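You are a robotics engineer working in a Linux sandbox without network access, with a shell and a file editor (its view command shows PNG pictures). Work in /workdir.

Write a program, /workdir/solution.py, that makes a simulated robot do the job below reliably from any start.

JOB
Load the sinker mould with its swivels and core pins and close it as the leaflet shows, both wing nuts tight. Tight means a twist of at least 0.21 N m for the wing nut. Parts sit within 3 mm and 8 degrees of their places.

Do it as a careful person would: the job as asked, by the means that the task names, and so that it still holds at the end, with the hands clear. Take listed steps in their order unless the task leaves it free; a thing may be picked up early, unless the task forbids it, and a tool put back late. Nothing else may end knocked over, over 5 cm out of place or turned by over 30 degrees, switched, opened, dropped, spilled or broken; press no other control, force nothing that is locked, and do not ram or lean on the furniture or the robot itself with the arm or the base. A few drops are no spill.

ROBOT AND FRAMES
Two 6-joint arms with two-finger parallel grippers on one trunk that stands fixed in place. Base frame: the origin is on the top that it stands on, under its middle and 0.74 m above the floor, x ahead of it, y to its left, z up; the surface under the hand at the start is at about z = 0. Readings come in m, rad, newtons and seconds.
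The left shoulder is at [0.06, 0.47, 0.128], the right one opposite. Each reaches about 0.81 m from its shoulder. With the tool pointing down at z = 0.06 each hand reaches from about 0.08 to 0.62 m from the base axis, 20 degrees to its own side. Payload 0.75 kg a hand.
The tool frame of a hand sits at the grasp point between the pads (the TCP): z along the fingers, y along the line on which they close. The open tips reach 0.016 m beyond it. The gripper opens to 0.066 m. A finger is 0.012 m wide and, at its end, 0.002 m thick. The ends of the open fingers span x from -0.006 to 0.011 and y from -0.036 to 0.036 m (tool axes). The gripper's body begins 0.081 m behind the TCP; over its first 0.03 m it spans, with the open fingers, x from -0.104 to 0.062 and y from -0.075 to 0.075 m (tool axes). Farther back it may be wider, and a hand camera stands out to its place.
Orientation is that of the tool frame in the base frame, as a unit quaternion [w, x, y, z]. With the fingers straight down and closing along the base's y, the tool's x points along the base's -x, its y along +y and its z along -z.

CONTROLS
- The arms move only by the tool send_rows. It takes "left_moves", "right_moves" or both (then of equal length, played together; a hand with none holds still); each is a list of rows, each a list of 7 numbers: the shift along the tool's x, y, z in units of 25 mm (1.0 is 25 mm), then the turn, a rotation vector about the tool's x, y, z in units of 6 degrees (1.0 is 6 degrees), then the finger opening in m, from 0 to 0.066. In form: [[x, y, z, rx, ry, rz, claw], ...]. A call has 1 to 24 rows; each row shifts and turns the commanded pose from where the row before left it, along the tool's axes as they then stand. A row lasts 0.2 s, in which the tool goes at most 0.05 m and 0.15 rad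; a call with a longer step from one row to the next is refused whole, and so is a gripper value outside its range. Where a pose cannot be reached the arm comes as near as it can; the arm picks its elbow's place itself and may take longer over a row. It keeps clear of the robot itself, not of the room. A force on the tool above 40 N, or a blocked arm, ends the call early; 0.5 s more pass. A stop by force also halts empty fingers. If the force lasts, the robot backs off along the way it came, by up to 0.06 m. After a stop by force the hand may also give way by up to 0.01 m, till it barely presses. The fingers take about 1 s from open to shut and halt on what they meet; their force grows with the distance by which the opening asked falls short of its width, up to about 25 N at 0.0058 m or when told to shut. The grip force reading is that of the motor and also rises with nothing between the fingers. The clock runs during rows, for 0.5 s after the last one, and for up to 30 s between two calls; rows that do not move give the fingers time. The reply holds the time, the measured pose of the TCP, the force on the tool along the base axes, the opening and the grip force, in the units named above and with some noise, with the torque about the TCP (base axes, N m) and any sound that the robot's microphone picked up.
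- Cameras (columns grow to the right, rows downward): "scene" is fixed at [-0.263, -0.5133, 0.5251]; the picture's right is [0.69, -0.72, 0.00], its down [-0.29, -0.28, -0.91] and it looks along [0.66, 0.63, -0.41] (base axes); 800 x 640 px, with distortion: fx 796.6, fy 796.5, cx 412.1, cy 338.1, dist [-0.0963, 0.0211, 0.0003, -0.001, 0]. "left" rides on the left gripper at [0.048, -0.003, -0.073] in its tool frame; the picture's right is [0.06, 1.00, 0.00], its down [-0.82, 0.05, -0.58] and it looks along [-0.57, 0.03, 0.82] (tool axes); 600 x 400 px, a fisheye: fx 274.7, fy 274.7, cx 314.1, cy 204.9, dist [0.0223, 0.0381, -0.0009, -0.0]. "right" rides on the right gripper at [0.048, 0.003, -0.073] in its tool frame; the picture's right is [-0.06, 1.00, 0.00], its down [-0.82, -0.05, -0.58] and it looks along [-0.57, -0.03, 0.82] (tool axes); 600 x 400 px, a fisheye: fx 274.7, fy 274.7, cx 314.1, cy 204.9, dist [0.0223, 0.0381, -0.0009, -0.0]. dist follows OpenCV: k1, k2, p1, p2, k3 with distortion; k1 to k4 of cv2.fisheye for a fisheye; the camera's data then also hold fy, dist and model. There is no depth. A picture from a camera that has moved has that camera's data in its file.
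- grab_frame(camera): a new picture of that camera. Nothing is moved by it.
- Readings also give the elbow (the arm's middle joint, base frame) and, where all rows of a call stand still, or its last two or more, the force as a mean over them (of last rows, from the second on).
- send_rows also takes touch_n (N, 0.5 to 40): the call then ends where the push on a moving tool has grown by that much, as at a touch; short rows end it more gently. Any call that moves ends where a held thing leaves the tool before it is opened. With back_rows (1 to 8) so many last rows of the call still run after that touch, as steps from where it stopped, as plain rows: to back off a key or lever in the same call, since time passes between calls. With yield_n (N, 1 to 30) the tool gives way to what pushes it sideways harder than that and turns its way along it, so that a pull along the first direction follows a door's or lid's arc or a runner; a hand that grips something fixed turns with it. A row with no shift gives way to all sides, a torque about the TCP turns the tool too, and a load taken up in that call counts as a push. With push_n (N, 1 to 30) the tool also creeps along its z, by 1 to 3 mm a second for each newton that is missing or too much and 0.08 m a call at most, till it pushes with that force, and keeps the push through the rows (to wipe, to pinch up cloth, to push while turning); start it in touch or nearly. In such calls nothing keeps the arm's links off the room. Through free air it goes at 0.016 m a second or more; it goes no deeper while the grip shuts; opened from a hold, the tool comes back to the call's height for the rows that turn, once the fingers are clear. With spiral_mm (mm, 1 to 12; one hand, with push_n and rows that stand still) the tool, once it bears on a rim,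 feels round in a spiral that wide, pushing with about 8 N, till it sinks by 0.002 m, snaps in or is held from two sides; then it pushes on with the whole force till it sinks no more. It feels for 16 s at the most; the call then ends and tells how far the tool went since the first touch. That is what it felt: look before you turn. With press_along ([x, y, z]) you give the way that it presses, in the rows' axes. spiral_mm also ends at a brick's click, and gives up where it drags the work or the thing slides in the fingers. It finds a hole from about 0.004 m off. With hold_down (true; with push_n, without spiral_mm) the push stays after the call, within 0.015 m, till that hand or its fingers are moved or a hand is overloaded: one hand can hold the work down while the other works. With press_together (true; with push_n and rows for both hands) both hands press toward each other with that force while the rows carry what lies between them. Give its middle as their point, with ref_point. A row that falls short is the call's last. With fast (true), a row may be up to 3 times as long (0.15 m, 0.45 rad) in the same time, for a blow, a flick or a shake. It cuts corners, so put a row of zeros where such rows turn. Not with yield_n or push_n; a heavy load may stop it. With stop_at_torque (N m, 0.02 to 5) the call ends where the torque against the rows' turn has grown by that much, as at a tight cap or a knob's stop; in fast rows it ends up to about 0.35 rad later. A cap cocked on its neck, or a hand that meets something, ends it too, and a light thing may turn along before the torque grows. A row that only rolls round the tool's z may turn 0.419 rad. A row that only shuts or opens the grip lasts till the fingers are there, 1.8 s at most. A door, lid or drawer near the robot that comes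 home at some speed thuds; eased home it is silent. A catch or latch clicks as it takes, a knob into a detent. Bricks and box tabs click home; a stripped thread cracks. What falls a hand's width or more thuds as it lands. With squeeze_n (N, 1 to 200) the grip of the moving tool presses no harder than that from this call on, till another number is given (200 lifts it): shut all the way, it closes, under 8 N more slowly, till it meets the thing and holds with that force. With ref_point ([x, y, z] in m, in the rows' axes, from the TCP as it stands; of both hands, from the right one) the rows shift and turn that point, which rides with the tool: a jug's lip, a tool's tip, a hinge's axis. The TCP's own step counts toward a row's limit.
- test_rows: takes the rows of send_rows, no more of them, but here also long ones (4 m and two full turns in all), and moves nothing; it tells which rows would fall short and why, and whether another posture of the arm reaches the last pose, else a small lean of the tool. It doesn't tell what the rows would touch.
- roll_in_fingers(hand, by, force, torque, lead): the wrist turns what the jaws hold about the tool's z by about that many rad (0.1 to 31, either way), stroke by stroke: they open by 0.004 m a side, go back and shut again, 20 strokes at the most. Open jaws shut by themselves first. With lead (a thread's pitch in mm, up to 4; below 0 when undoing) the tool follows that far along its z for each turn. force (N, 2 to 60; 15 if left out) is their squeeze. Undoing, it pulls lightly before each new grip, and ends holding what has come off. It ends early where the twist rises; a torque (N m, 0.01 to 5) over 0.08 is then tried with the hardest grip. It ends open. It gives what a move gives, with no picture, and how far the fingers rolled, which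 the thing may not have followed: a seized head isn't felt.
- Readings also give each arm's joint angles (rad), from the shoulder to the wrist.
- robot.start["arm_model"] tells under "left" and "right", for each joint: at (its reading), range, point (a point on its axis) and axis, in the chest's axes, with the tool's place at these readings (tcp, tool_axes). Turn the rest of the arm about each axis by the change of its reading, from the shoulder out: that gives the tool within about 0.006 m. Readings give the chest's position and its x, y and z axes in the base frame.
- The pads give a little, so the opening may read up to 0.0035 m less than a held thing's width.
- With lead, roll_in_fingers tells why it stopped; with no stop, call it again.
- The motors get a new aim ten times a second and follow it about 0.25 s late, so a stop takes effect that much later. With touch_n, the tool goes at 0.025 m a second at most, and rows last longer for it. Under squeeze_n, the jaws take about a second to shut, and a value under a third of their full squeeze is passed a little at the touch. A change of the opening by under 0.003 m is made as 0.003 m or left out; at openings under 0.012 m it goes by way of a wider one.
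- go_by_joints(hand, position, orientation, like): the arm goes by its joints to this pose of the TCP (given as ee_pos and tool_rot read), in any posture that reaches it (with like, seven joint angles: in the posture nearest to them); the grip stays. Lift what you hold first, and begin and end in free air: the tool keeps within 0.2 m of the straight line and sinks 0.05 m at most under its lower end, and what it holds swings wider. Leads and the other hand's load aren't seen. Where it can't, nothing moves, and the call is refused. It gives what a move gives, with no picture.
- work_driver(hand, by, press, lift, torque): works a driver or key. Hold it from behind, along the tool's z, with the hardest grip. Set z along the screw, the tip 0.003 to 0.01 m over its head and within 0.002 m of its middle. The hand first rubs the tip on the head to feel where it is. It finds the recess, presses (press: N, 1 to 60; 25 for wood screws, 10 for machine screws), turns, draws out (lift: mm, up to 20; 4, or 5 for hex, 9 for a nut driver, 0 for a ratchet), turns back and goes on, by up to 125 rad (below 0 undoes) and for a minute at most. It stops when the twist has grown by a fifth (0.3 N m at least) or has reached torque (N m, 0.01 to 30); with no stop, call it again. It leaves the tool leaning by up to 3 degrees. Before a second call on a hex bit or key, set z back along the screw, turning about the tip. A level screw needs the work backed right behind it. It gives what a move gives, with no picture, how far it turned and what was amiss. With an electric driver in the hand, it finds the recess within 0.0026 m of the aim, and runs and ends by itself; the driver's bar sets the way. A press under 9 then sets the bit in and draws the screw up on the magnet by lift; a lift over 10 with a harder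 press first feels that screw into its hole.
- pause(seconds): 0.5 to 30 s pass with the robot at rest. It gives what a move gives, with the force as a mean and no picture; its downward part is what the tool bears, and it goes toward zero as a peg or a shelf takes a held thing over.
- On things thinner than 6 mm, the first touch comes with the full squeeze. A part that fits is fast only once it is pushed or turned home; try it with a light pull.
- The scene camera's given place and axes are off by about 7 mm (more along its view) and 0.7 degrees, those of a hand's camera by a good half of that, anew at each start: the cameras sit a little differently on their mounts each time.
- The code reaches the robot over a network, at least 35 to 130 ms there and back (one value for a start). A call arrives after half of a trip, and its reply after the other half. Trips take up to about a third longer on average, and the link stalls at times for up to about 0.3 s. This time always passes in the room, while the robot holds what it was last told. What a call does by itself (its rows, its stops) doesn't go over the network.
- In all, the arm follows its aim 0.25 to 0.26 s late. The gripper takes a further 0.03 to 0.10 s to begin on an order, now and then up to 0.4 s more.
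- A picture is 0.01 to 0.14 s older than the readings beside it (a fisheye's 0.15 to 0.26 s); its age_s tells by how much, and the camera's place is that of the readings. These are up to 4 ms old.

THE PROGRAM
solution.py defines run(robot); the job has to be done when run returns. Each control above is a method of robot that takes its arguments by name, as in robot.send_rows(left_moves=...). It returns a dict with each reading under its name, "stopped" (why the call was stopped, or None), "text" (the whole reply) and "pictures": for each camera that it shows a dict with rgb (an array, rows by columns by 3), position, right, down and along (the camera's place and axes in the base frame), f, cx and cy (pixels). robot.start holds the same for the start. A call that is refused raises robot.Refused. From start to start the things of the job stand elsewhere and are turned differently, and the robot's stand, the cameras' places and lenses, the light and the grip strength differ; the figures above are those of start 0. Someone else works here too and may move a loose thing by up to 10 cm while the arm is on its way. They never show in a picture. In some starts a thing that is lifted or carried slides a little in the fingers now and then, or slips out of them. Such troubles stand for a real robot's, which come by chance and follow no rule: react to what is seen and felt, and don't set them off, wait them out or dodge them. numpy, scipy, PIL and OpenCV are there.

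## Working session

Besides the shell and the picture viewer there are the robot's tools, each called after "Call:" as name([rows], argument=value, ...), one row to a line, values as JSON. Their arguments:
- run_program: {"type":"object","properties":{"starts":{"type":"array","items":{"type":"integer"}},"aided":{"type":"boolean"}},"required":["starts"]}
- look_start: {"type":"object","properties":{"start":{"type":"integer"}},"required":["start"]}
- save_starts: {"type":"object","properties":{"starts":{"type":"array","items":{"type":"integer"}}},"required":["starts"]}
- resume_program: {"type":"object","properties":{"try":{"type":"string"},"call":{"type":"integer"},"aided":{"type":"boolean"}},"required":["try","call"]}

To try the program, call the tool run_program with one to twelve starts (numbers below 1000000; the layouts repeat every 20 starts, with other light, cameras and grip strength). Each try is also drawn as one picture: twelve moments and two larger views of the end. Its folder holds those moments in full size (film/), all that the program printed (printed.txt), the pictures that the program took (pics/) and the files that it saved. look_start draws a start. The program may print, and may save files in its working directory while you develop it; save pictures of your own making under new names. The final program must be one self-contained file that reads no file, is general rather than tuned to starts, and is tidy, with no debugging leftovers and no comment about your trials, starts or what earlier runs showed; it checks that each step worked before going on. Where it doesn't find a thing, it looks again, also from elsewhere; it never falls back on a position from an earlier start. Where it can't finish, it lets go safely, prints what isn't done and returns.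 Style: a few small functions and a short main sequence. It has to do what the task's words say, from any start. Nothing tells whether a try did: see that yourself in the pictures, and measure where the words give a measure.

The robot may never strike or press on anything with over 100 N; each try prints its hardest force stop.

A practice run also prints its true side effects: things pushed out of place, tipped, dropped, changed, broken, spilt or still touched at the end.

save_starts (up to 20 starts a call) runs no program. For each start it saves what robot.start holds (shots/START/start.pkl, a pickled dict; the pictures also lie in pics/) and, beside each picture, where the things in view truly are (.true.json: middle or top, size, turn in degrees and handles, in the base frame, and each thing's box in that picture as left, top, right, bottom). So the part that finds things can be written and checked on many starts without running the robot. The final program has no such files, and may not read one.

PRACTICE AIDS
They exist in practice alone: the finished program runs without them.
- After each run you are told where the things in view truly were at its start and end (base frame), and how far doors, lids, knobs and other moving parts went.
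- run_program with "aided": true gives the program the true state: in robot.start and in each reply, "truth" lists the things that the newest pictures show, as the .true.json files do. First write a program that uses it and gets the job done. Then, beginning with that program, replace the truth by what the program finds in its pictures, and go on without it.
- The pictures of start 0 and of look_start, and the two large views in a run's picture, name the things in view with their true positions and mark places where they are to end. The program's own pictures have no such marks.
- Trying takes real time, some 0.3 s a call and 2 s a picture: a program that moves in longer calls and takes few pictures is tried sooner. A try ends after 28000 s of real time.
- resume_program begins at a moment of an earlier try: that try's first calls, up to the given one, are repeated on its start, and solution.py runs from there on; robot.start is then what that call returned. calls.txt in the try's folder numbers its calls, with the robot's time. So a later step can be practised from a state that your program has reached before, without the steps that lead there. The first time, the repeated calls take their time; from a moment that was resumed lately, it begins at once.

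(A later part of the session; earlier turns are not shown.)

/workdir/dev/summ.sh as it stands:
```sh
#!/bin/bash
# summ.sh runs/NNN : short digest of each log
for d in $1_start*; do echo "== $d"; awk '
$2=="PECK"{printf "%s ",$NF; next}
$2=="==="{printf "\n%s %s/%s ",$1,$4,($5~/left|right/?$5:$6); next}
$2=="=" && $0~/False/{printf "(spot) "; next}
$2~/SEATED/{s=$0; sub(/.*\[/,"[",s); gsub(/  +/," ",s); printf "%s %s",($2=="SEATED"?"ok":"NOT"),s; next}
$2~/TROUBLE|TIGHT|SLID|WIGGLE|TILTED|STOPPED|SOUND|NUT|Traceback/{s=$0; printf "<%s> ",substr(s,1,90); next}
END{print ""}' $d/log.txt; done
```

Call:
run_program(starts=[21,27,33,40])

```text
start 21: the program ran to its end; ended at 1013 s after 665 calls; force stops 0; side effects: none; picture: runs/033_start21/film.png
truly, at the start (base frame, m): locating dowel middle [0.445, 0.34, 0.035], turned -90.0 degrees; locating dowel middle [0.445, 0.3, 0.035], turned -90.0 degrees; barrel swivel middle [0.275, 0.265, 0.03], turned -90.0 degrees; barrel swivel middle [0.275, 0.22, 0.03], turned -90.0 degrees; barrel swivel middle [0.275, 0.175, 0.03], turned -90.0 degrees; core pin middle [0.289, -0.155, 0.031], turned -90.0 degrees; core pin middle [0.289, -0.2, 0.031], turned -90.0 degrees; core pin middle [0.289, -0.245, 0.031], turned -90.0 degrees; upper mould half middle [0.37, 0.265, 0.047], turned -90.0 degrees; sprue plate middle [0.455, -0.245, 0.03], turned -90.0 degrees; spacer collar middle [0.391, -0.178, 0.023], turned -46.0 degrees; spacer collar middle [0.486, -0.098, 0.023], turned 16.0 degrees; wing nut middle [0.409, -0.347, 0.023], turned 171.0 degrees; wing nut middle [0.326, -0.355, 0.023], turned -125.0 degrees; lower mould half middle [0.393, 0.01, 0.049], turned -90.0 degrees; mould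 project board middle [0.36, 0.01, 0.017], turned -90.0 degrees
truly, at the end (base frame, m): locating dowel middle [0.445, 0.34, 0.035], turned -90.0 degrees; locating dowel middle [0.445, 0.3, 0.035], turned -90.0 degrees; barrel swivel middle [0.275, 0.265, 0.03], turned -90.0 degrees; barrel swivel middle [0.275, 0.22, 0.03], turned -90.0 degrees; barrel swivel middle [0.275, 0.175, 0.03], turned -90.0 degrees; core pin middle [0.289, -0.156, 0.031], turned -90.0 degrees; core pin middle [0.289, -0.201, 0.031], turned -90.0 degrees; core pin middle [0.289, -0.246, 0.031], turned -90.0 degrees; upper mould half middle [0.409, 0.009, 0.059], turned -90.0 degrees; sprue plate middle [0.401, 0.01, 0.056], turned -90.0 degrees; spacer collar middle [0.401, -0.088, 0.064], turned -73.0 degrees; spacer collar middle [0.402, 0.107, 0.064], turned -3.0 degrees; wing nut middle [0.401, -0.088, 0.077], turned 162.0 degrees; wing nut middle [0.402, 0.108, 0.077], turned -25.0 degrees; lower mould half middle [0.393, 0.01, 0.049], turned -90.0 degrees; mould project board middle [0.36, 0.01, 0.017], turned -90.0 degrees
calls 665 time 1889 cpu 75

start 27: the program ran to its end; ended at 1041 s after 660 calls; force stops 0; side effects: none; picture: runs/033_start27/film.png
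truly, at the start (base frame, m): locating dowel middle [0.445, 0.34, 0.035], turned -90.0 degrees; locating dowel middle [0.445, 0.3, 0.035], turned -90.0 degrees; barrel swivel middle [0.275, 0.265, 0.03], turned -90.0 degrees; barrel swivel middle [0.275, 0.22, 0.03], turned -90.0 degrees; barrel swivel middle [0.275, 0.175, 0.03], turned -90.0 degrees; core pin middle [0.289, -0.155, 0.031], turned -90.0 degrees; core pin middle [0.289, -0.2, 0.031], turned -90.0 degrees; core pin middle [0.289, -0.245, 0.031], turned -90.0 degrees; upper mould half middle [0.37, 0.265, 0.047], turned -90.0 degrees; sprue plate middle [0.455, -0.245, 0.03], turned -90.0 degrees; spacer collar middle [0.325, -0.095, 0.023], turned -178.0 degrees; spacer collar middle [0.495, -0.182, 0.023], turned 104.0 degrees; wing nut middle [0.557, -0.346, 0.006], turned 24.0 degrees; wing nut middle [0.402, -0.273, 0.023], turned 132.0 degrees; lower mould half middle [0.393, 0.01, 0.049], turned -90.0 degrees; mould project board middle [0.36, 0.01, 0.017], turned -90.0 degrees
truly, at the end (base frame, m): locating dowel middle [0.445, 0.34, 0.035], turned -90.0 degrees; locating dowel middle [0.445, 0.3, 0.035], turned -90.0 degrees; barrel swivel middle [0.275, 0.265, 0.03], turned -90.0 degrees; barrel swivel middle [0.275, 0.22, 0.03], turned -90.0 degrees; barrel swivel middle [0.275, 0.175, 0.03], turned -90.0 degrees; core pin middle [0.289, -0.155, 0.031], turned -90.0 degrees; core pin middle [0.289, -0.2, 0.031], turned -90.0 degrees; core pin middle [0.289, -0.245, 0.031], turned -90.0 degrees; upper mould half middle [0.409, 0.01, 0.059], turned -90.0 degrees; sprue plate middle [0.401, 0.01, 0.056], turned -90.0 degrees; spacer collar middle [0.402, 0.108, 0.064], turned -65.0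 degrees; spacer collar middle [0.401, -0.088, 0.064], turned 120.0 degrees; wing nut middle [0.402, 0.108, 0.077], turned -21.0 degrees; wing nut middle [0.401, -0.088, 0.077], turned 159.0 degrees; lower mould half middle [0.393, 0.01, 0.049], turned -90.0 degrees; mould project board middle [0.36, 0.01, 0.017], turned -90.0 degrees
calls 660 time 1818 cpu 84

start 33: the program ran to its end; ended at 1513 s after 675 calls; force stops 0; side effects: none; picture: runs/033_start33/film.png
truly, at the start (base frame, m): locating dowel middle [0.445, 0.24, 0.035], turned -90.0 degrees; locating dowel middle [0.445, 0.2, 0.035], turned -90.0 degrees; barrel swivel middle [0.275, 0.165, 0.03], turned -90.0 degrees; barrel swivel middle [0.275, 0.12, 0.03], turned -90.0 degrees; barrel swivel middle [0.275, 0.075, 0.03], turned -90.0 degrees; core pin middle [0.289, -0.255, 0.031], turned -90.0 degrees; core pin middle [0.289, -0.3, 0.031], turned -90.0 degrees; core pin middle [0.289, -0.345, 0.031], turned -90.0 degrees; upper mould half middle [0.37, 0.165, 0.047], turned -90.0 degrees; sprue plate middle [0.455, -0.345, 0.03], turned -90.0 degrees; spacer collar middle [0.469, -0.208, 0.023], turned -155.0 degrees; spacer collar middle [0.382, -0.24, 0.023], turned -78.0 degrees; wing nut middle [0.36, -0.406, 0.023], turned -4.0 degrees; wing nut middle [0.312, -0.397, 0.023], turned 101.0 degrees; blue fishing t-shirt middle [0.405, -0.609, 0.035], its own corners (two of the hem, then the upper outer ends) [[0.41, -0.528, 0.002], [0.428, -0.604, 0.001], [0.307, -0.625, 0.001], [0.478, -0.548, 0.003]], the middle of its top edge [0.352, -0.701, 0.002], 17% lying open; mould leaflet middle [0.628, -0.131, 0.133], turned -92.0 degrees
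truly, at the end (base frame, m): locating dowel middle [0.45, 0.229, 0.035], turned -90.0 degrees; locating dowel middle [0.45, 0.189, 0.035], turned -90.0 degrees; barrel swivel middle [0.28, 0.155, 0.03], turned -90.0 degrees; barrel swivel middle [0.279, 0.11, 0.03], turned -90.0 degrees; barrel swivel middle [0.279, 0.065, 0.03], turned -90.0 degrees; core pin middle [0.291, -0.265, 0.031], turned -90.0 degrees; core pin middle [0.291, -0.31, 0.031], turned -90.0 degrees; core pin middle [0.291, -0.355, 0.031], turned -90.0 degrees; upper mould half middle [0.413, -0.1, 0.059], turned -91.0 degrees; sprue plate middle [0.405, -0.101, 0.056], turned 89.0 degrees; spacer collar middle [0.404, -0.199, 0.065], turned -95.0 degrees; spacer collar middle [0.407, -0.003, 0.064], turned -162.0 degrees; wing nut middle [0.407, -0.003, 0.077], turned -12.0 degrees; wing nut middle [0.314, -0.407, 0.023], turned 100.0 degrees; blue fishing t-shirt middle [0.405, -0.609, 0.035], its own corners (two of the hem, then the upper outer ends) [[0.41, -0.528, 0.002], [0.428, -0.604, 0.001], [0.307, -0.625, 0.001], [0.478, -0.548, 0.003]], the middle of its top edge [0.352, -0.701, 0.002], 17% lying open; lower mould half middle [0.397, -0.101, 0.049], turned -91.0 degrees
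~^^^^^^^^^^^^^^^^^^^^^
  File "solution.py", line 1715, in g
    r=f(*a,**k); after(r,*a,**k); return r
  File "solution.py", line 1365, in search
    raise Failure(f"a {next(part for part in parts if part.pose is None).kind.name} is not to be seen")
<run_path>.Failure: a wing nut is not to be seen

calls 675 time 2688 cpu 551

start 40: the program ran to its end; ended at 1543 s after 756 calls; force stops 0; side effects: none; picture: runs/033_start40/film.png
truly, at the start (base frame, m): locating dowel middle [0.445, 0.44, 0.035], turned -90.0 degrees; locating dowel middle [0.445, 0.4, 0.035], turned -90.0 degrees; barrel swivel middle [0.275, 0.365, 0.03], turned -90.0 degrees; barrel swivel middle [0.275, 0.32, 0.03], turned -90.0 degrees; barrel swivel middle [0.275, 0.275, 0.03], turned -90.0 degrees; core pin middle [0.289, -0.055, 0.031], turned -90.0 degrees; core pin middle [0.289, -0.1, 0.031], turned -90.0 degrees; core pin middle [0.289, -0.145, 0.031], turned -90.0 degrees; upper mould half middle [0.37, 0.365, 0.047], turned -90.0 degrees; sprue plate middle [0.455, -0.145, 0.03], turned -90.0 degrees; spacer collar middle [0.416, -0.062, 0.023], turned 28.0 degrees; spacer collar middle [0.468, 0.18, 0.023], turned -33.0 degrees; wing nut middle [0.4, -0.227, 0.023], turned -109.0 degrees; wing nut middle [0.351, -0.23, 0.023], turned 161.0 degrees; lower mould half middle [0.393, 0.11, 0.049], turned -90.0 degrees; mould project board middle [0.36, 0.11, 0.017], turned -90.0 degrees
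truly, at the end (base frame, m): locating dowel middle [0.47, 0.43, 0.035], turned -92.0 degrees; barrel swivel middle [0.298, 0.36, 0.03], turned -92.0 degrees; barrel swivel middle [0.297, 0.315, 0.03], turned -92.0 degrees; barrel swivel middle [0.296, 0.27, 0.03], turned -92.0 degrees; core pin middle [0.3, -0.061, 0.031], turned -92.0 degrees; core pin middle [0.299, -0.106, 0.031], turned -92.0 degrees; core pin middle [0.298, -0.151, 0.031], turned -92.0 degrees; upper mould half middle [0.427, 0.1, 0.059], turned -92.0 degrees; sprue plate middle [0.418, 0.102, 0.056], turned 88.0 degrees; spacer collar middle [0.415, 0.004, 0.065], turned 68.0 degrees; spacer collar middle [0.422, 0.2, 0.064], turned -18.0 degrees; wing nut middle [0.406, -0.236, 0.023], turned -110.0 degrees; lower mould half middle [0.409, 0.101, 0.049], turned -92.0 degrees; mould project board middle [0.376, 0.102, 0.017], turned -92.0 degrees; blue fishing t-shirt middle [0.405, -0.409, 0.035], its own corners (two of the hem, then the upper outer ends) [[0.41, -0.328, 0.002], [0.428, -0.404, 0.001], [0.307, -0.425, 0.001], [0.478, -0.348, 0.003]], the middle of its top edge [0.353, -0.501, 0.002], 17% lying open; mould leaflet middle [0.628, 0.134, 0.133], turned -91.0 degrees
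~^^^^^^^^^^^^^^^^^^^^^
  File "solution.py", line 1715, in g
    r=f(*a,**k); after(r,*a,**k); return r
  File "solution.py", line 1365, in search
    raise Failure(f"a {next(part for part in parts if part.pose is None).kind.name} is not to be seen")
<run_path>.Failure: a wing nut is not to be seen

calls 756 time 2565 cpu 506
```

```bash
cd /workdir && dev/summ.sh runs/033
```

```text
== runs/033_start21

63 upper/left < 105 WIGGLE> < 107 WIGGLE> < 109 WIGGLE> < 111 WIGGLE> 19.2 ok [ 0.27 -0.09 0.02] 0.4 deg
116 sprue/right 0.8 ok [0.46 0.46 0.45] 0.8 deg
163 collar/right (spot) 1.7 
205 collar/left < 225 TROUBLE the collar is not where it was> 
239 collar/left < 258 SLID? 1> 1.7 ok [0.41 0.3 2.18] 1.0 deg
292 collar/right < 308 SLID? 1> 0.5 ok [ 0.24 -0.32 -0.34] 0.8 deg
334 wing/right (spot) -1.1 
368 wing/left 0.9 ok [0.29 0.24 0.41] 1.1 deg
417 screw/left < 498 STOPPED send_rows stopped in row 11 (left hand): the torque grew by the amount asked;> < 501   TIGHT q 0.42 twist 0.50 idle 0.10 open 19.7 [41.66 97.03 80.82]> < 502 STOPPED send_rows stopped in row 3 (left hand): the held thing left the tool; the com> 
508 wing/right (spot) -0.4 
541 wing/right 0.5 ok [ 0.7 -0.14 0.05] 0.6 deg
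585 screw/right < 658   TIGHT q 2.09 twist 0.49 idle 0.08 open 19.0 [  42.99 -100.81   82.28]> < 659 STOPPED send_rows stopped in row 3 (right hand): the held thing left the tool; the co> 
== runs/033_start27

63 upper/left 0.8 ok [0.31 0.35 0.18] 0.4 deg
116 sprue/right 28.4! 1.0 ok [ 0.08 -0.1 0.58] 0.5 deg
173 collar/right (spot) 0.8 
207 collar/left 0.8 ok [0.46 0.38 0.37] 1.0 deg
255 collar/right 0.5 ok [-0.14 -0.15 -0.55] 0.7 deg
296 wing/right (spot) 0.5 < 330 TROUBLE the wing nut is not where it was> 
344 wing/left (spot) 0.1 
378 wing/left 0.8 ok [0.31 0.3 0.78] 1.0 deg
415 screw/left < 492 STOPPED send_rows stopped in row 11 (left hand): the torque grew by the amount asked;> < 495   TIGHT q 0.36 twist 0.49 idle 0.07 open 19.6 [41.42 97.62 80.63]> < 496 STOPPED send_rows stopped in row 3 (left hand): the held thing left the tool; the com> 
502 wing/right (spot) < 522 SLID? 1> < 524 SLID? 2> 0.3 
543 wing/right 0.6 ok [ 0.5 -0.05 0.19] 0.5 deg
580 screw/right < 651 STOPPED send_rows stopped in row 19 (right hand): the torque grew by the amount asked> < 654   TIGHT q 2.04 twist 0.46 idle 0.07 open 18.9 [  41.47 -100.43   81.11]> 
== runs/033_start33

110 upper/left (spot) 0.7 
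138 upper/right 0.7 ok [-0.21 0.07 0.35] 0.4 deg
183 sprue/right < 213 SLID? 1> < 219 WIGGLE> 0.7 ok [-0.07 0.41 0.43] 0.6 deg
224 collar/right < 242 SLID? 1> 2.0 ok [-0.01 0.36 1.63] 1.2 deg
269 collar/right 0.9 ok [0.15 0.07 1.16] 0.5 deg
308 wing/right (spot) -0.4 
345 wing/left < 365 SLID? 1> < 367 SLID? 2> 0.7 ok [0.19 0.22 0.67] 1.1 deg
393 screw/left < 506 TROUBLE the wing nut is not where it was> < 675 Traceback (most recent call last):> 
== runs/033_start40

65 upper/left < 100 WIGGLE> 0.7 ok [ 0.72 -0.49 0.04] 0.2 deg
112 sprue/right (spot) 1.3 
157 sprue/left < 207 TROUBLE the left hand does not get to its place> (spot) 0.6 
229 sprue/left 1.2 ok [-0.12 -0.3 0.36] 0.6 deg
276 collar/left 1.0 ok [ 0.18 0.57 -0.62] 0.6 deg
313 collar/right 18.3! 0.9 ok [-0.15 -0.46 1.17] 0.2 deg
374 wing/right (spot) < 395 SLID? 1> 0.0 
411 wing/left 1.2 ok [ 0.08 -0.17 0.36] 1.2 deg
450 screw/left < 530 STOPPED send_rows stopped in row 12 (left hand): the torque grew by the amount asked;> < 535 STOPPED send_rows stopped in row 3 (left hand): the torque grew by the amount asked; > < 544 STOPPED send_rows stopped in row 2 (left hand): the held thing left the tool; the com> < 558 STOPPED send_rows stopped in row 3 (left hand): the held thing left the tool; the com> < 573 STOPPED send_rows stopped in row 6 (left hand): the torque grew by the amount asked; > < 590 TROUBLE the wing nut is not where it was> < 756 Traceback (most recent call last):> 
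```

```bash
cd /workdir && awk '$1>=390 && $1<=507' runs/033_start33/log.txt | cut -c1-170; echo; awk '$1>=449 && $1<=591' runs/033_start40/log.txt | cut -c1-150 | grep -v "creep" ; awk '$1>=520 && $1<=591' runs/033_start40/log.txt | grep creep | awk '{printf "%s:%s ",$4,$5}'
```

```text
 390     glide z 115.5 miss [-0.16  1.41  1.14] rot [ 0.1 -0.3 -0.2] push -4.1 
 391 look left 0.81 tip [ 41.9  99.1 116.8] corr [-0.63 -0.32  0.16] open 38.1
 392     glide z 148.5 miss [0.7  1.14 1.75] rot [-0.3 -0.3 -0. ] push 1.7 
 393 look left 0.75 tip [  5.2 101.1 150.3] corr [ 0.58 -0.38  0.07] open 38.1
 393   refit 0.86 d [0.19 0.22 0.67 | -1.0 -0.1 -0.6] at [42.19 98.22 75.67] tilt 1.0 0.1
 393   refit 0.56 d [0.12 0.10 0.52 | -1.7 1.0 -4.2] at [42.12 98.1  75.52] tilt 2.0 -1.4
 393   refit 0.47 d [0.15 0.12 0.52 | -1.2 -0.3 2.2] at [42.15 98.12 75.52] tilt 1.3 -1.0
 393   refit 0.47 d [0.11 0.01 0.41 | -2.0 0.6 2.6] at [42.11 98.01 75.41] tilt 2.1 -2.0
 393   refit 0.54 d [0.09 0.02 0.20 | -1.0 1.1 -0.6] at [42.09 98.02 75.2 ] tilt 1.5 -0.2
 393   scan [-0.00 0.00 1.00 | 0.0 0.0 14.1]
 393   refit 0.46 d [0.16 0.20 -0.36 | -1.3 -0.0 2.7] at [42.16 98.2  75.64] tilt 1.3 -0.4
 393 SEATED wing nut [0.19 0.22 0.67] 1.1 deg
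 393 === plan screw left tilt 12 q [-0.9  0.7 -0.5 -0.   1.2 -0.9]
 395 look left 0.76 tip [ 41.3  99.2 122.8] corr [0.25 0.6  0.48] open 42.0
 406     sink z 81.0 miss [-0.6  -0.28 -0.01] rot [-1.1 -0.7 -0.3] push 3.8 True
 407     creep q -1.38 0.10
 408     creep q -1.28 0.08
 409     creep q -1.18 0.04
 410     creep q -1.08 0.05
 411     creep q -0.98 -0.00
 412     creep q -0.88 0.12
 414   stroke q 1.90 twist 0.13 idle 0.06 open 16.4 [ 45.67 100.45  78.22]
 419   stroke q 1.89 twist 0.15 idle 0.06 open 16.8 [ 45.05 100.2   78.67]
 424   stroke q 1.90 twist 0.12 idle 0.06 open 18.2 [ 45.46 101.02  78.86]
 429   stroke q 1.89 twist 0.14 idle 0.06 open 18.2 [ 45.58 101.45  78.46]
 434   stroke q 1.89 twist 0.10 idle 0.06 open 18.5 [ 44.14 100.74  81.03]
 439   stroke q 1.89 twist 0.11 idle 0.06 open 17.5 [ 43.74 100.86  80.42]
 444   stroke q 1.90 twist 0.12 idle 0.06 open 17.5 [41.68 98.82 81.8 ]
 449   stroke q 1.90 twist 0.12 idle 0.06 open 18.2 [41.96 98.93 81.28]
 454   stroke q 1.89 twist 0.08 idle 0.06 open 18.2 [ 44.24 101.27  79.32]
 459   stroke q 1.90 twist 0.10 idle 0.06 open 18.2 [41.58 99.26 81.18]
 464   stroke q 1.90 twist -0.05 idle 0.06 open 15.4 [39.32 96.52 81.77]
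 469   stroke q 1.90 twist 0.11 idle 0.06 open 18.2 [ 42.57 100.49  80.75]
 474   stroke q 1.90 twist 0.07 idle 0.06 open 17.1 [ 51.56 108.9   81.19]
 479   stroke q 1.91 twist 0.05 idle 0.06 open 17.8 [ 45.37 101.84  81.54]
 484   stroke q 1.90 twist 0.11 idle 0.06 open 17.5 [ 48.22 101.69  81.1 ]
 489   stroke q 1.90 twist 0.07 idle 0.06 open 17.8 [44.23 98.86 83.17]
 494   stroke q 1.90 twist 0.07 idle 0.06 open 17.8 [ 49.32 104.13  79.38]
 499   stroke q 1.91 twist 0.02 idle 0.06 open 17.5 [ 47.89 101.78  81.48]
 503     glide z 111.6 miss [-1.45  1.8   2.2 ] rot [ 0.1 -0.2 -0.4] push -4.0 
 504 look left 0.18 tip [ 37.7  96.2 113.8] corr [0. 0. 0.] open 41.6
 505     glide z 131.1 miss [-1.26  1.38  2.62] rot [ 0.2 -0.3 -1.1] push 1.9 
 506 look left 0.22 tip [ 16.2 143.7 133.7] corr [0. 0. 0.] open 41.6
 506   scan [0.00 0.00 2.00 | 0.0 0.0 0.0]
 506   refit 0.22 d [0.29 0.08 -1.59 | 2.4 1.2 -1.2] at [42.29 98.08 75.41] tilt 2.7 -1.3
 506   scan [0.00 0.00 2.00 | 0.0 0.0 0.0]
 506   refit 0.18 d [0.00 0.06 -0.76 | 0.7 0.7 0.6] at [42.   98.06 76.24] tilt 1.0 -0.2
 506   scan [-0.00 -0.00 2.00 | 0.0 0.0 -14.1]
 506   refit 0.23 d [0.30 0.05 -0.73 | 0.7 0.5 1.7] at [42.3  98.05 76.27] tilt 0.8 0.2
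 506   scan [0.00 0.00 -7.00 | 0.0 0.0 -14.1]
 506   refit 0.18 d [0.01 0.26 -0.77 | -0.4 -1.1 2.9] at [42.01 98.26 67.23] tilt 1.1 -0.1
 506   scan [-0.00 0.00 1.00 | 0.0 0.0 14.1]
 506   refit 0.21 d [0.18 0.03 -0.30 | 0.9 1.0 0.2] at [42.18 98.03 75.7 ] tilt 1.4 1.4
 506   refit 0.18 d [-0.24 0.05 1.45 | -0.5 -0.8 -1.3] at [41.76 98.05 76.45] tilt 0.9 -0.9
 506 TROUBLE the wing nut is not where it was
 507     grip (49.6,) -> 49.7 force 0.1

 449     glide z 143.6 miss [0.47 2.26 0.9 ] rot [ 0.1 -0.   0.1] push 0.5 
 450 look left 0.75 tip [  3.2  85.2 144.4] corr [ 0.17 -0.36 -0.1 ] open 39.3
 450   scan [0.00 0.00 1.00 | 0.0 0.0 0.0]
 450   refit 0.77 d [0.08 -0.17 -0.64 | -0.5 -0.9 0.6] at [42.08 97.83 75.36] tilt 1.0 0.9
 450   refit 0.55 d [0.15 -0.16 0.24 | -0.7 -0.9 -1.9] at [42.15 97.84 75.24] tilt 1.1 0.7
 450   scan [-0.00 -0.00 1.00 | 0.0 0.0 -14.1]
 450   refit 0.50 d [0.09 -0.23 -0.69 | -1.7 -1.1 -2.0] at [42.09 97.77 75.31] tilt 2.0 -0.4
 450   scan [0.00 0.00 1.00 | 0.0 0.0 9.4]
 450   refit 0.44 d [0.11 -0.14 -0.44 | -1.6 -1.2 0.6] at [42.11 97.86 75.56] tilt 2.0 -1.7
 450   scan [-0.00 0.00 1.00 | 0.0 0.0 0.0]
 450   refit 0.48 d [0.13 -0.20 -0.65 | -1.5 -1.3 2.4] at [42.13 97.8  75.35] tilt 2.0 -1.9
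 450   scan [-0.00 0.00 1.00 | 0.0 0.0 9.4]
 450   refit 0.48 d [-0.18 -0.23 -0.41 | -2.0 0.6 1.1] at [41.82 97.77 75.59] tilt 2.1 -0.1
 450 SEATED wing nut [ 0.08 -0.17  0.36] 1.2 deg
 450 === plan screw left tilt 0 q [-0.7  0.3  0.   0.   1.2 -0.7]
 452 look left 0.74 tip [ 37.9  94.4 120.1] corr [-0.09  0.06  1.2 ] open 42.1
 462     sink z 81.0 miss [0.79 0.55 0.03] rot [-0.6 -0.7  0.2] push 2.9 True
 470   stroke q 1.89 twist 0.08 idle 0.09 open 18.5 [42.57 98.97 77.69]
 475   stroke q 1.88 twist 0.14 idle 0.09 open 18.2 [41.36 99.2  77.91]
 480   stroke q 1.89 twist 0.14 idle 0.09 open 19.2 [41.16 96.13 79.71]
 485   stroke q 1.89 twist 0.11 idle 0.09 open 18.5 [40.   96.92 79.58]
 490   stroke q 1.89 twist 0.14 idle 0.09 open 17.9 [40.18 97.44 80.06]
 495   stroke q 1.89 twist 0.13 idle 0.09 open 18.2 [40.81 97.33 80.18]
 500   stroke q 1.89 twist 0.14 idle 0.09 open 18.2 [40.58 97.34 80.96]
 505   stroke q 1.89 twist 0.16 idle 0.09 open 17.9 [41.1  96.14 80.98]
 510   stroke q 1.90 twist 0.15 idle 0.09 open 18.2 [40.82 96.41 80.91]
 515   stroke q 1.89 twist 0.15 idle 0.09 open 18.5 [40.62 96.51 80.81]
 520   stroke q 1.90 twist 0.11 idle 0.09 open 19.0 [41.51 96.55 81.18]
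 525   stroke q 1.90 twist 0.12 idle 0.09 open 18.2 [40.9  96.72 80.99]
 530 STOPPED send_rows stopped in row 12 (left hand): the torque grew by the amount asked; the commanded pose is now the measured one
 535 STOPPED send_rows stopped in row 3 (left hand): the torque grew by the amount asked; the commanded pose is now the measured one
 544 STOPPED send_rows stopped in row 2 (left hand): the held thing left the tool; the commanded pose is now the measured one
 548   stroke q 2.18 twist 0.10 idle 0.09 open 17.2 [ 48.89 108.68  82.54]
 553   stroke q 1.89 twist 0.08 idle 0.09 open 18.2 [ 52.91 110.78  84.34]
 558 STOPPED send_rows stopped in row 3 (left hand): the held thing left the tool; the commanded pose is now the measured one
 563   stroke q 1.90 twist 0.10 idle 0.09 open 18.7 [ 52.47 110.21  83.28]
 568   stroke q 1.89 twist 0.16 idle 0.09 open 17.7 [ 54.33 107.42  85.73]
 573 STOPPED send_rows stopped in row 6 (left hand): the torque grew by the amount asked; the commanded pose is now the measured one
 578   stroke q 1.89 twist 0.11 idle 0.09 open 17.7 [ 54.75 100.95  86.86]
 583   stroke q 1.89 twist 0.07 idle 0.09 open 18.2 [ 53.79 106.58  84.06]
 587     glide z 112.3 miss [-0.58  0.47 -1.23] rot [-0.1 -0.1  0.1] push -5.2 
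 588 look left 0.10 tip [ 48.5 102.6 111.1] corr [0. 0. 0.] open 42.4
 589     glide z 144.7 miss [-1.14 -0.51  0.8 ] rot [-0.2 -0.2 -0.2] push -2.5 
 590 look left 0.12 tip [ 87.6  97.9 145.5] corr [0. 0. 0.] open 42.4
 590   scan [0.00 0.00 -7.00 | 0.0 0.0 9.4]
 590   refit 0.20 d [-0.03 -0.06 0.43 | 1.9 -0.1 -2.2] at [41.97 97.94 68.43] tilt 1.9 0.4
 590   scan [0.00 0.00 -7.00 | 0.0 0.0 -4.7]
 590   refit 0.15 d [-0.01 -0.06 0.00 | 0.5 -0.4 -0.2] at [41.99 97.94 68.  ] tilt 0.6 0.6
 590   scan [-0.00 -0.00 -6.00 | 0.0 0.0 -14.1]
 590   refit 0.13 d [-0.11 0.17 0.81 | 0.2 0.5 1.5] at [41.89 98.17 69.81] tilt 0.5 -0.1
 590   scan [0.00 0.00 -7.00 | 0.0 0.0 4.7]
 590   refit 0.16 d [-0.07 0.06 0.66 | -0.5 -0.5 -2.4] at [41.93 98.06 68.66] tilt 0.7 -0.5
 590   scan [-0.00 0.00 -7.00 | 0.0 0.0 0.0]
 590   refit 0.10 d [-0.14 -0.11 0.47 | 0.1 0.4 -0.7] at [41.86 97.89 68.47] tilt 0.4 0.3
 590   scan [-0.00 0.00 -4.00 | 0.0 0.0 14.1]
 590   refit 0.17 d [-0.02 0.01 1.14 | 1.6 0.9 1.3] at [41.98 98.01 72.14] tilt 1.8 1.3
 590 TROUBLE the wing nut is not where it was
 591     grip (50.4,) -> 50.2 force 0.1
0.38:0.32 0.47:0.45 0.59:0.11 0.90:0.24 1.01:0.22 1.10:0.29 1.21:0.33 1.30:0.32 1.41:0.31 1.52:0.16 1.98:0.11 2.08:0.16 2.18:0.10 -1.20:0.12 -1.11:0.13 -1.00:0.09 -0.75:0.09 -0.65:0.15 -0.56:0.12 
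```

```bash
cd /workdir && awk '$1>=78 && $1<=116' runs/033_start21/log.txt | cut -c1-150; echo ....; awk '$1>=205 && $1<=240' runs/033_start21/log.txt | cut -c1-150; echo ....; awk '$1>=168 && $1<=207' runs/033_start40/log.txt | cut -c1-150
```

```text
  78     glide z 66.6 miss [-1.18  0.53 -2.48] rot [ 0.3  0.5 -0.4] push -5.7 
  79 look left 0.81 tip [  8.4 256.1  63.7] corr [-0.2   0.3  -0.48] open 57.8
  79   refit 0.74 d [-0.02 -0.05 -0.14 | -0.0 0.1 0.0] at [ 6.84 -8.04 20.68] tilt 162.0 -0.0
  79   = dest [42.  0. 38.] True part tilt 0 tilt 18 q [-0.9  0.7 -0.5 -0.2  1.1  0.8]
  81 look left 0.81 tip [ 50.1   3.7 126.7] corr [1.04 1.5  1.85] open 57.8
  81   refit 0.80 d [0.04 -0.00 -0.10 | -0.0 0.0 -0.0] at [ 6.92 -8.04 20.62] tilt 162.0 -0.0
  82     glide z 104.6 miss [ 0.73  2.1  -2.48] rot [0.6 0.2 0.5] push 3.3 
  83 look left 0.75 tip [ 51.6   1.8 103.2] corr [ 0.81 -0.03  1.08] open 57.8
  83   refit 0.80 d [0.02 -0.01 -0.05 | 0.0 -0.0 -0.0] at [ 6.96 -8.04 20.58] tilt 162.0 -0.0
  87     sink z 83.3 miss [-0.49  0.83 -0.73] rot [0.4 0.2 0. ] push 1.1 True
  88     glide z 113.6 miss [ 0.89 -0.08 -0.1 ] rot [-0.1 -0.2 -0.4] push -0.5 
  89     glide z 102.6 miss [-0.14  1.05  2.62] rot [ 0.2 -0.   0. ] push 2.4 
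  95     sink z 83.3 miss [ 0.2   0.54 -0.92] rot [ 0.  -0.6 -0.3] push 4.5 True
  99     sink z 74.3 miss [-0.3   0.56 -1.58] rot [ 0.2 -0.  -0.2] push 1.6 True
 100 look left 0.75 tip [49.4 -0.1 83.3] corr [-0.34 -0.3   0.26] open 57.8
 100   refit 0.86 d [-0.02 -0.01 -0.00 | 0.1 -0.1 -0.0] at [ 6.94 -8.07 20.56] tilt 162.1 0.1
 100 entered
 104     sink z 39.1 miss [ 0.16 -0.29 20.51] rot [-0.3 -0.2  0.2] push 13.5 False
 105 WIGGLE
 106     sink z 39.1 miss [ 0.44 -0.54 20.25] rot [-0.9 -0.5 -0.2] push 16.0 False
 107 WIGGLE
 108     sink z 39.1 miss [ 0.68 -1.27 19.69] rot [-1.2 -1.   0.2] push 18.7 False
 109 WIGGLE
 110     sink z 39.1 miss [ 0.93 -1.73 18.96] rot [-1.6 -1.1  0. ] push 20.0 False
 111 WIGGLE
 111   PECK upper half entry 42.0 19.2
 113     glide z 98.1 miss [-0.92 -0.59 -2.2 ] rot [ 0.2 -0.1 -0.5] push -4.4 
 114 look left 0.59 tip [49.7 -2.7 95.1] corr [-0.34  0.16 -0.86] open 66.0
 115     glide z 129.2 miss [ 0.43 -1.09 -0.61] rot [ 0.3  0.  -0.3] push 0.6 
 116 look left 0.58 tip [ 10.6  -0.4 128.3] corr [ 0.51 -0.1  -0.32] open 66.0
 116   scan [0.00 0.00 -2.00 | 0.0 0.0 0.0]
 116   refit 0.82 d [0.27 -0.09 -0.98 | -0.1 -0.3 -0.2] at [42.27 -0.09 38.02] tilt 0.3 0.3
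 116   scan [0.00 0.00 -4.00 | 0.0 0.0 0.0]
 116   refit 0.22 d [0.81 0.18 -0.72 | 0.7 -1.2 -0.5] at [42.81  0.18 44.28] tilt 1.4 1.2
 116   scan [0.00 0.00 -2.00 | 0.0 0.0 0.0]
 116   refit 0.12 d [-0.36 0.22 0.35 | 0.6 1.0 -0.2] at [41.64  0.22 55.35] tilt 1.2 -1.0
 116 SEATED upper half [ 0.27 -0.09  0.02] 0.4 deg
 116 STATE 8
 116 === plan sprue plate right w 26 tilt 20 q [0.3 0.3 0.2 0.4 0.9 1.7]
....
 205 look right 0.75 tip [-40.6  -9.9  86.8] corr [-0.53 -0.09 -0.88] open 23.5
 205   scan [-1.00 1.00 0.00 | 0.0 0.0 0.0]
 205   refit 0.81 d [0.56 0.18 0.18 | 0.5 -1.6 -0.0] at [-75.44   1.18  22.68] tilt 1.6 -1.2
 205 === plan collar left w 16 tilt 2 q [-1.1  0.6 -0.3  0.   1.2  0.2]
 208 look left 0.79 tip [-111.7  -22.2   79.9] corr [ 0.61  0.94 -0.39] open 24.5
 208   refit 0.91 d [-0.10 0.44 0.22 | -0.1 -0.8 -0.0] at [-75.54   1.63  22.72] tilt 0.8 -0.3
 209     glide z 59.0 miss [-1.03 -1.64  2.93] rot [ 0.1 -0.2 -0.3] push 0.0 
 210     glide z 44.0 miss [-1.88 -0.41  2.13] rot [ 0.1 -0.2 -0.3] push 3.4 
 211 look left 0.66 tip [-78.6   1.   46.2] corr [-1.18 -0.26  0.04] open 24.5
 211   refit 0.44 d [-0.00 0.01 0.22 | -0.1 -0.8 0.0] at [-75.54   1.63  22.72] tilt 0.8 -0.3
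 216     sink z 28.0 miss [ 0.74  1.55 -1.46] rot [0.6 0.  0.2] push 0.2 True
 217     glide z 48.0 miss [0.8  0.52 0.2 ] rot [0.2 0.1 0.1] push -3.6 
 218     glide z 37.0 miss [0.32 0.84 2.19] rot [0.2 0.1 0.1] push 3.7 
 222     sink z 28.0 miss [ 0.16  0.27 -0.01] rot [0.2 0.1 0. ] push 3.2 True
 224     sink z 24.3 miss [0.07 0.68 0.29] rot [ 0.2  0.1 -0.1] push 3.2 True
 225     grip (0,) -> 0.0 force 26.0
 225 TROUBLE the collar is not where it was
 226     grip (8.0,) -> 8.2 force 0.0
 227     glide z 52.9 miss [0.1  0.27 0.16] rot [0.2 0.1 0.1] push -4.5 
 229 look left 0.85 tip [-89.8 -15.8  77. ] corr [ 0.14  0.2  -0.05] open 65.6
 231 look left 0.82 tip [-68.9  22.4  67.9] corr [-0.74 -0.78  0.13] open 65.6
 231   scan [1.00 -4.00 0.00 | 0.0 0.0 0.0]
 231   refit 0.00 d [-0.53 0.01 -0.02 | 0.0 -0.0 0.0] at [-75.08  -2.35  22.48] tilt 0.0 -0.0
 233 look left 0.83 tip [-151.   -22.9  139.5] corr [ 0.71  0.35 -0.44] open 65.6
 235 look left 0.82 tip [-38.3  47.7 155. ] corr [-0.66 -0.11  0.23] open 65.6
 235  recog collar [-55.  80.  24.] 2 13 0.90 [-53.4  77.6  21.4] tilt 4
 237 look left 0.82 tip [-67.5  61.3  70.2] corr [1.03 0.64 0.76] open 65.6
 239 look left 0.77 tip [-48.1 100.3  69.4] corr [-0.87 -0.17 -1.34] open 65.6
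 239  recog collar [-55.  80.  24.] 2 13 0.96 [-53.9  77.3  22.8] tilt 6
 239   refit 0.96 d [-0.33 0.12 0.21 | -0.2 -1.4 0.0] at [-54.27  77.43  22.71] tilt 1.4 1.4
 239 STATE found
 239 === plan collar left w 16 tilt 1 q [-1.   0.4  0.   0.   1.1 -0.5]
....
 169     sink z 28.1 miss [ 0.15 -0.09  0.14] rot [-0.2  0.1  0.1] push 2.0 True
 171     sink z 24.4 miss [0.16 0.21 0.23] rot [-0.2  0.1  0.1] push 3.6 True
 172     grip (0,) -> 25.5 force 33.2
 173     glide z 54.2 miss [-0.73  2.38 -3.7 ] rot [ 0.4 -0.   0.2] push -7.0 
 174 look left 0.76 tip [-113.7  -16.7   50.3] corr [ 0.17  0.24 -0.27] open 25.5
 174   refit 0.91 d [0.02 0.05 0.01 | 0.6 -0.3 -0.2] at [22.04  0.07 19.92] tilt 170.0 -0.4
 174   = dest [42.  0. 52.] True part tilt 0 tilt 10 q [-0.7  0.4 -0.1 -0.1  1.1 -2.2]
 177 look left 0.78 tip [ 37.5  22.2 102.8] corr [0.91 0.2  0.35] open 25.5
 177   refit 0.90 d [-0.01 -0.02 -0.03 | -0.1 0.0 -0.0] at [22.05  0.05 19.88] tilt 170.0 -0.3
 178     glide z 99.9 miss [-2.59  1.3  -1.57] rot [ 0.4  0.2 -0.3] push 1.1 
 179 look left 0.77 tip [39.8 21.4 98.2] corr [ 0.33  0.13 -0.13] open 25.5
 179   refit 0.89 d [-0.01 -0.01 -0.04 | -0.1 0.0 0.0] at [22.07  0.04 19.82] tilt 170.1 -0.3
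 185     sink z 83.3 miss [-0.47  1.09 -0.9 ] rot [0.3 0.  0.2] push -0.8 True
 186     glide z 108.9 miss [-1.54  2.58 -4.43] rot [ 0.7  0.3 -0.1] push -5.2 
 187     glide z 97.9 miss [-1.44  2.76  0.43] rot [ 0.4 -0.2  0.2] push 2.7 
 189     sink z 83.3 miss [-1.26  1.65 -0.44] rot [ 0.7  0.4 -0.1] push -2.1 True
 190     glide z 108.9 miss [-2.08  2.57 -4.13] rot [ 0.7  0.2 -0.4] push -7.8 
 191     glide z 97.9 miss [-1.72  2.15 -0.49] rot [ 0.5  0.2 -0. ] push 1.1 
 194     sink z 83.3 miss [-0.46  1.18 -0.99] rot [ 0.8  0.5 -0. ] push -0.7 True
 195     glide z 108.9 miss [-1.56  2.18 -4.83] rot [ 0.7  0.3 -0.3] push -6.5 
 196     glide z 97.9 miss [-1.54  2.46 -0.57] rot [ 0.4 -0.2  0. ] push 1.3 
 199     sink z 83.3 miss [-0.35  1.56 -0.19] rot [0.7 0.2 0. ] push -1.1 True
 200     glide z 108.9 miss [-2.26  2.97 -3.83] rot [ 0.7  0.2 -0.3] push -7.3 
 201     glide z 97.9 miss [-2.35  3.06 -1.74] rot [ 0.7  0.3 -0.1] push 2.3 
 203     sink z 83.3 miss [-0.76  1.99 -0.24] rot [ 0.9  0.4 -0. ] push -0.3 True
 204     glide z 108.9 miss [-1.3   1.86 -3.36] rot [ 0.5  0.  -0.1] push -4.7 
 205     glide z 97.9 miss [-2.03  2.75 -1.01] rot [ 0.6  0.3 -0. ] push 1.8 
 207     sink z 83.3 miss [-1.65  2.21 -0.44] rot [1.1 0.7 0. ] push -0.1 True
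 207 TROUBLE the left hand does not get to its place
```

```bash
cd /workdir && for s in 21 27; do grep -E "stroke|TIGHT|screw|creep" runs/033_start$s/log.txt | awk '/creep/{printf "%s:%s ",$4,$5; next} /stroke/{s=$0; sub(/.*\[/,"[",s); gsub(/  +/," ",s); printf "%s%s ",$6,s; next} {print "\n"$0}'; done
```

```text
 417 === plan screw left tilt 0 q [-0.8  0.5 -0.3 -0.   1.3 -0.8]
-1.26:0.09 -1.16:0.11 -1.06:0.09 -0.97:0.16 -0.86:0.08 -0.76:0.06 0.14[ 44.82 102.05 75.97] 0.17[ 42.07 100.17 77.01] 0.13[40.29 96.13 80.62] 0.12[40.13 97.81 79.85] 0.12[41.18 99.64 79.58] 0.12[41.11 99.65 79.87] 0.14[40.22 96.88 81.26] 0.16[40.09 97.5 80.98] 0.14[41.88 99.73 80.39] 0.13[ 41.7 100.04 80.47] 0.13[41.41 99.13 81.46] 0.14[41.31 99.11 80.86] 0.33:0.45 0.42:0.50 
 501   TIGHT q 0.42 twist 0.50 idle 0.10 open 19.7 [41.66 97.03 80.82]

 585 === plan screw right tilt 0 q [ 0.9  0.6 -0.4  0.   1.4 -2.3]
-2.63:0.08 -2.53:0.07 -2.42:0.11 -2.32:0.07 -2.23:0.08 -2.12:0.08 0.09[ 41.02 -97.91 76.49] 0.12[ 42.13 -99.73 79.05] 0.09[ 40.91 -99.14 79.06] 0.11[ 43.2 -100.66 80.67] 0.10[ 43.03 -100.4 79.66] 0.13[ 41.29 -100.11 80.88] 0.15[ 42.71 -100.37 80.17] 0.14[ 43.12 -100.38 80.96] 0.12[ 43.72 -100.38 81.06] 0.12[ 42.59 -100.39 80.48] 0.14[ 43.24 -100.51 79.85] 2.00:0.42 2.09:0.49 
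 658   TIGHT q 2.09 twist 0.49 idle 0.08 open 19.0 [  42.99 -100.81   82.28]

 415 === plan screw left tilt 0 q [-0.8  0.5 -0.3  0.   1.4 -0.8]
-1.26:0.08 -1.15:0.10 -1.06:0.07 -0.96:0.06 -0.85:0.05 -0.76:0.09 0.13[ 43.93 100.89 76.23] 0.12[ 42.18 100.57 78.48] 0.11[40.32 97.83 80.42] 0.13[ 41. 100.01 80.07] 0.09[40.42 97.43 81.62] 0.14[40.41 97.3 80.53] 0.17[40.92 97.75 80.41] 0.15[40.5 97.54 80.91] 0.12[40.6 97.54 80.51] 0.16[40.81 97.62 80.52] 0.10[40.3 96.84 80.72] 0.12[40.83 97.04 82.22] 0.26:0.40 0.36:0.49 
 495   TIGHT q 0.36 twist 0.49 idle 0.07 open 19.6 [41.42 97.62 80.63]

 580 === plan screw right tilt 0 q [ 0.8  0.6 -0.4  0.   1.4 -2.3]
-2.72:0.08 -2.61:0.10 -2.52:0.08 -2.42:0.07 -2.32:0.04 -2.22:0.06 0.13[ 40.58 -97.99 77.7 ] 0.12[ 41.51 -99.44 79.2 ] 0.11[ 42.02 -99.06 79.51] 0.09[ 43.92 -99.88 80.72] 0.10[ 43.44 -100.01 79.73] 0.11[ 43.43 -99.79 78.72] 0.06[ 43.64 -99.48 81.73] 0.16[ 43.11 -99.91 81.62] 0.11[ 42.84 -99.4 81.13] 0.12[ 42.09 -100.21 79.62] 0.11[ 42.1 -99.79 81.11] 1.94:0.34 2.04:0.46 
 654   TIGHT q 2.04 twist 0.46 idle 0.07 open 18.9 [  41.47 -100.43   81.11]
```

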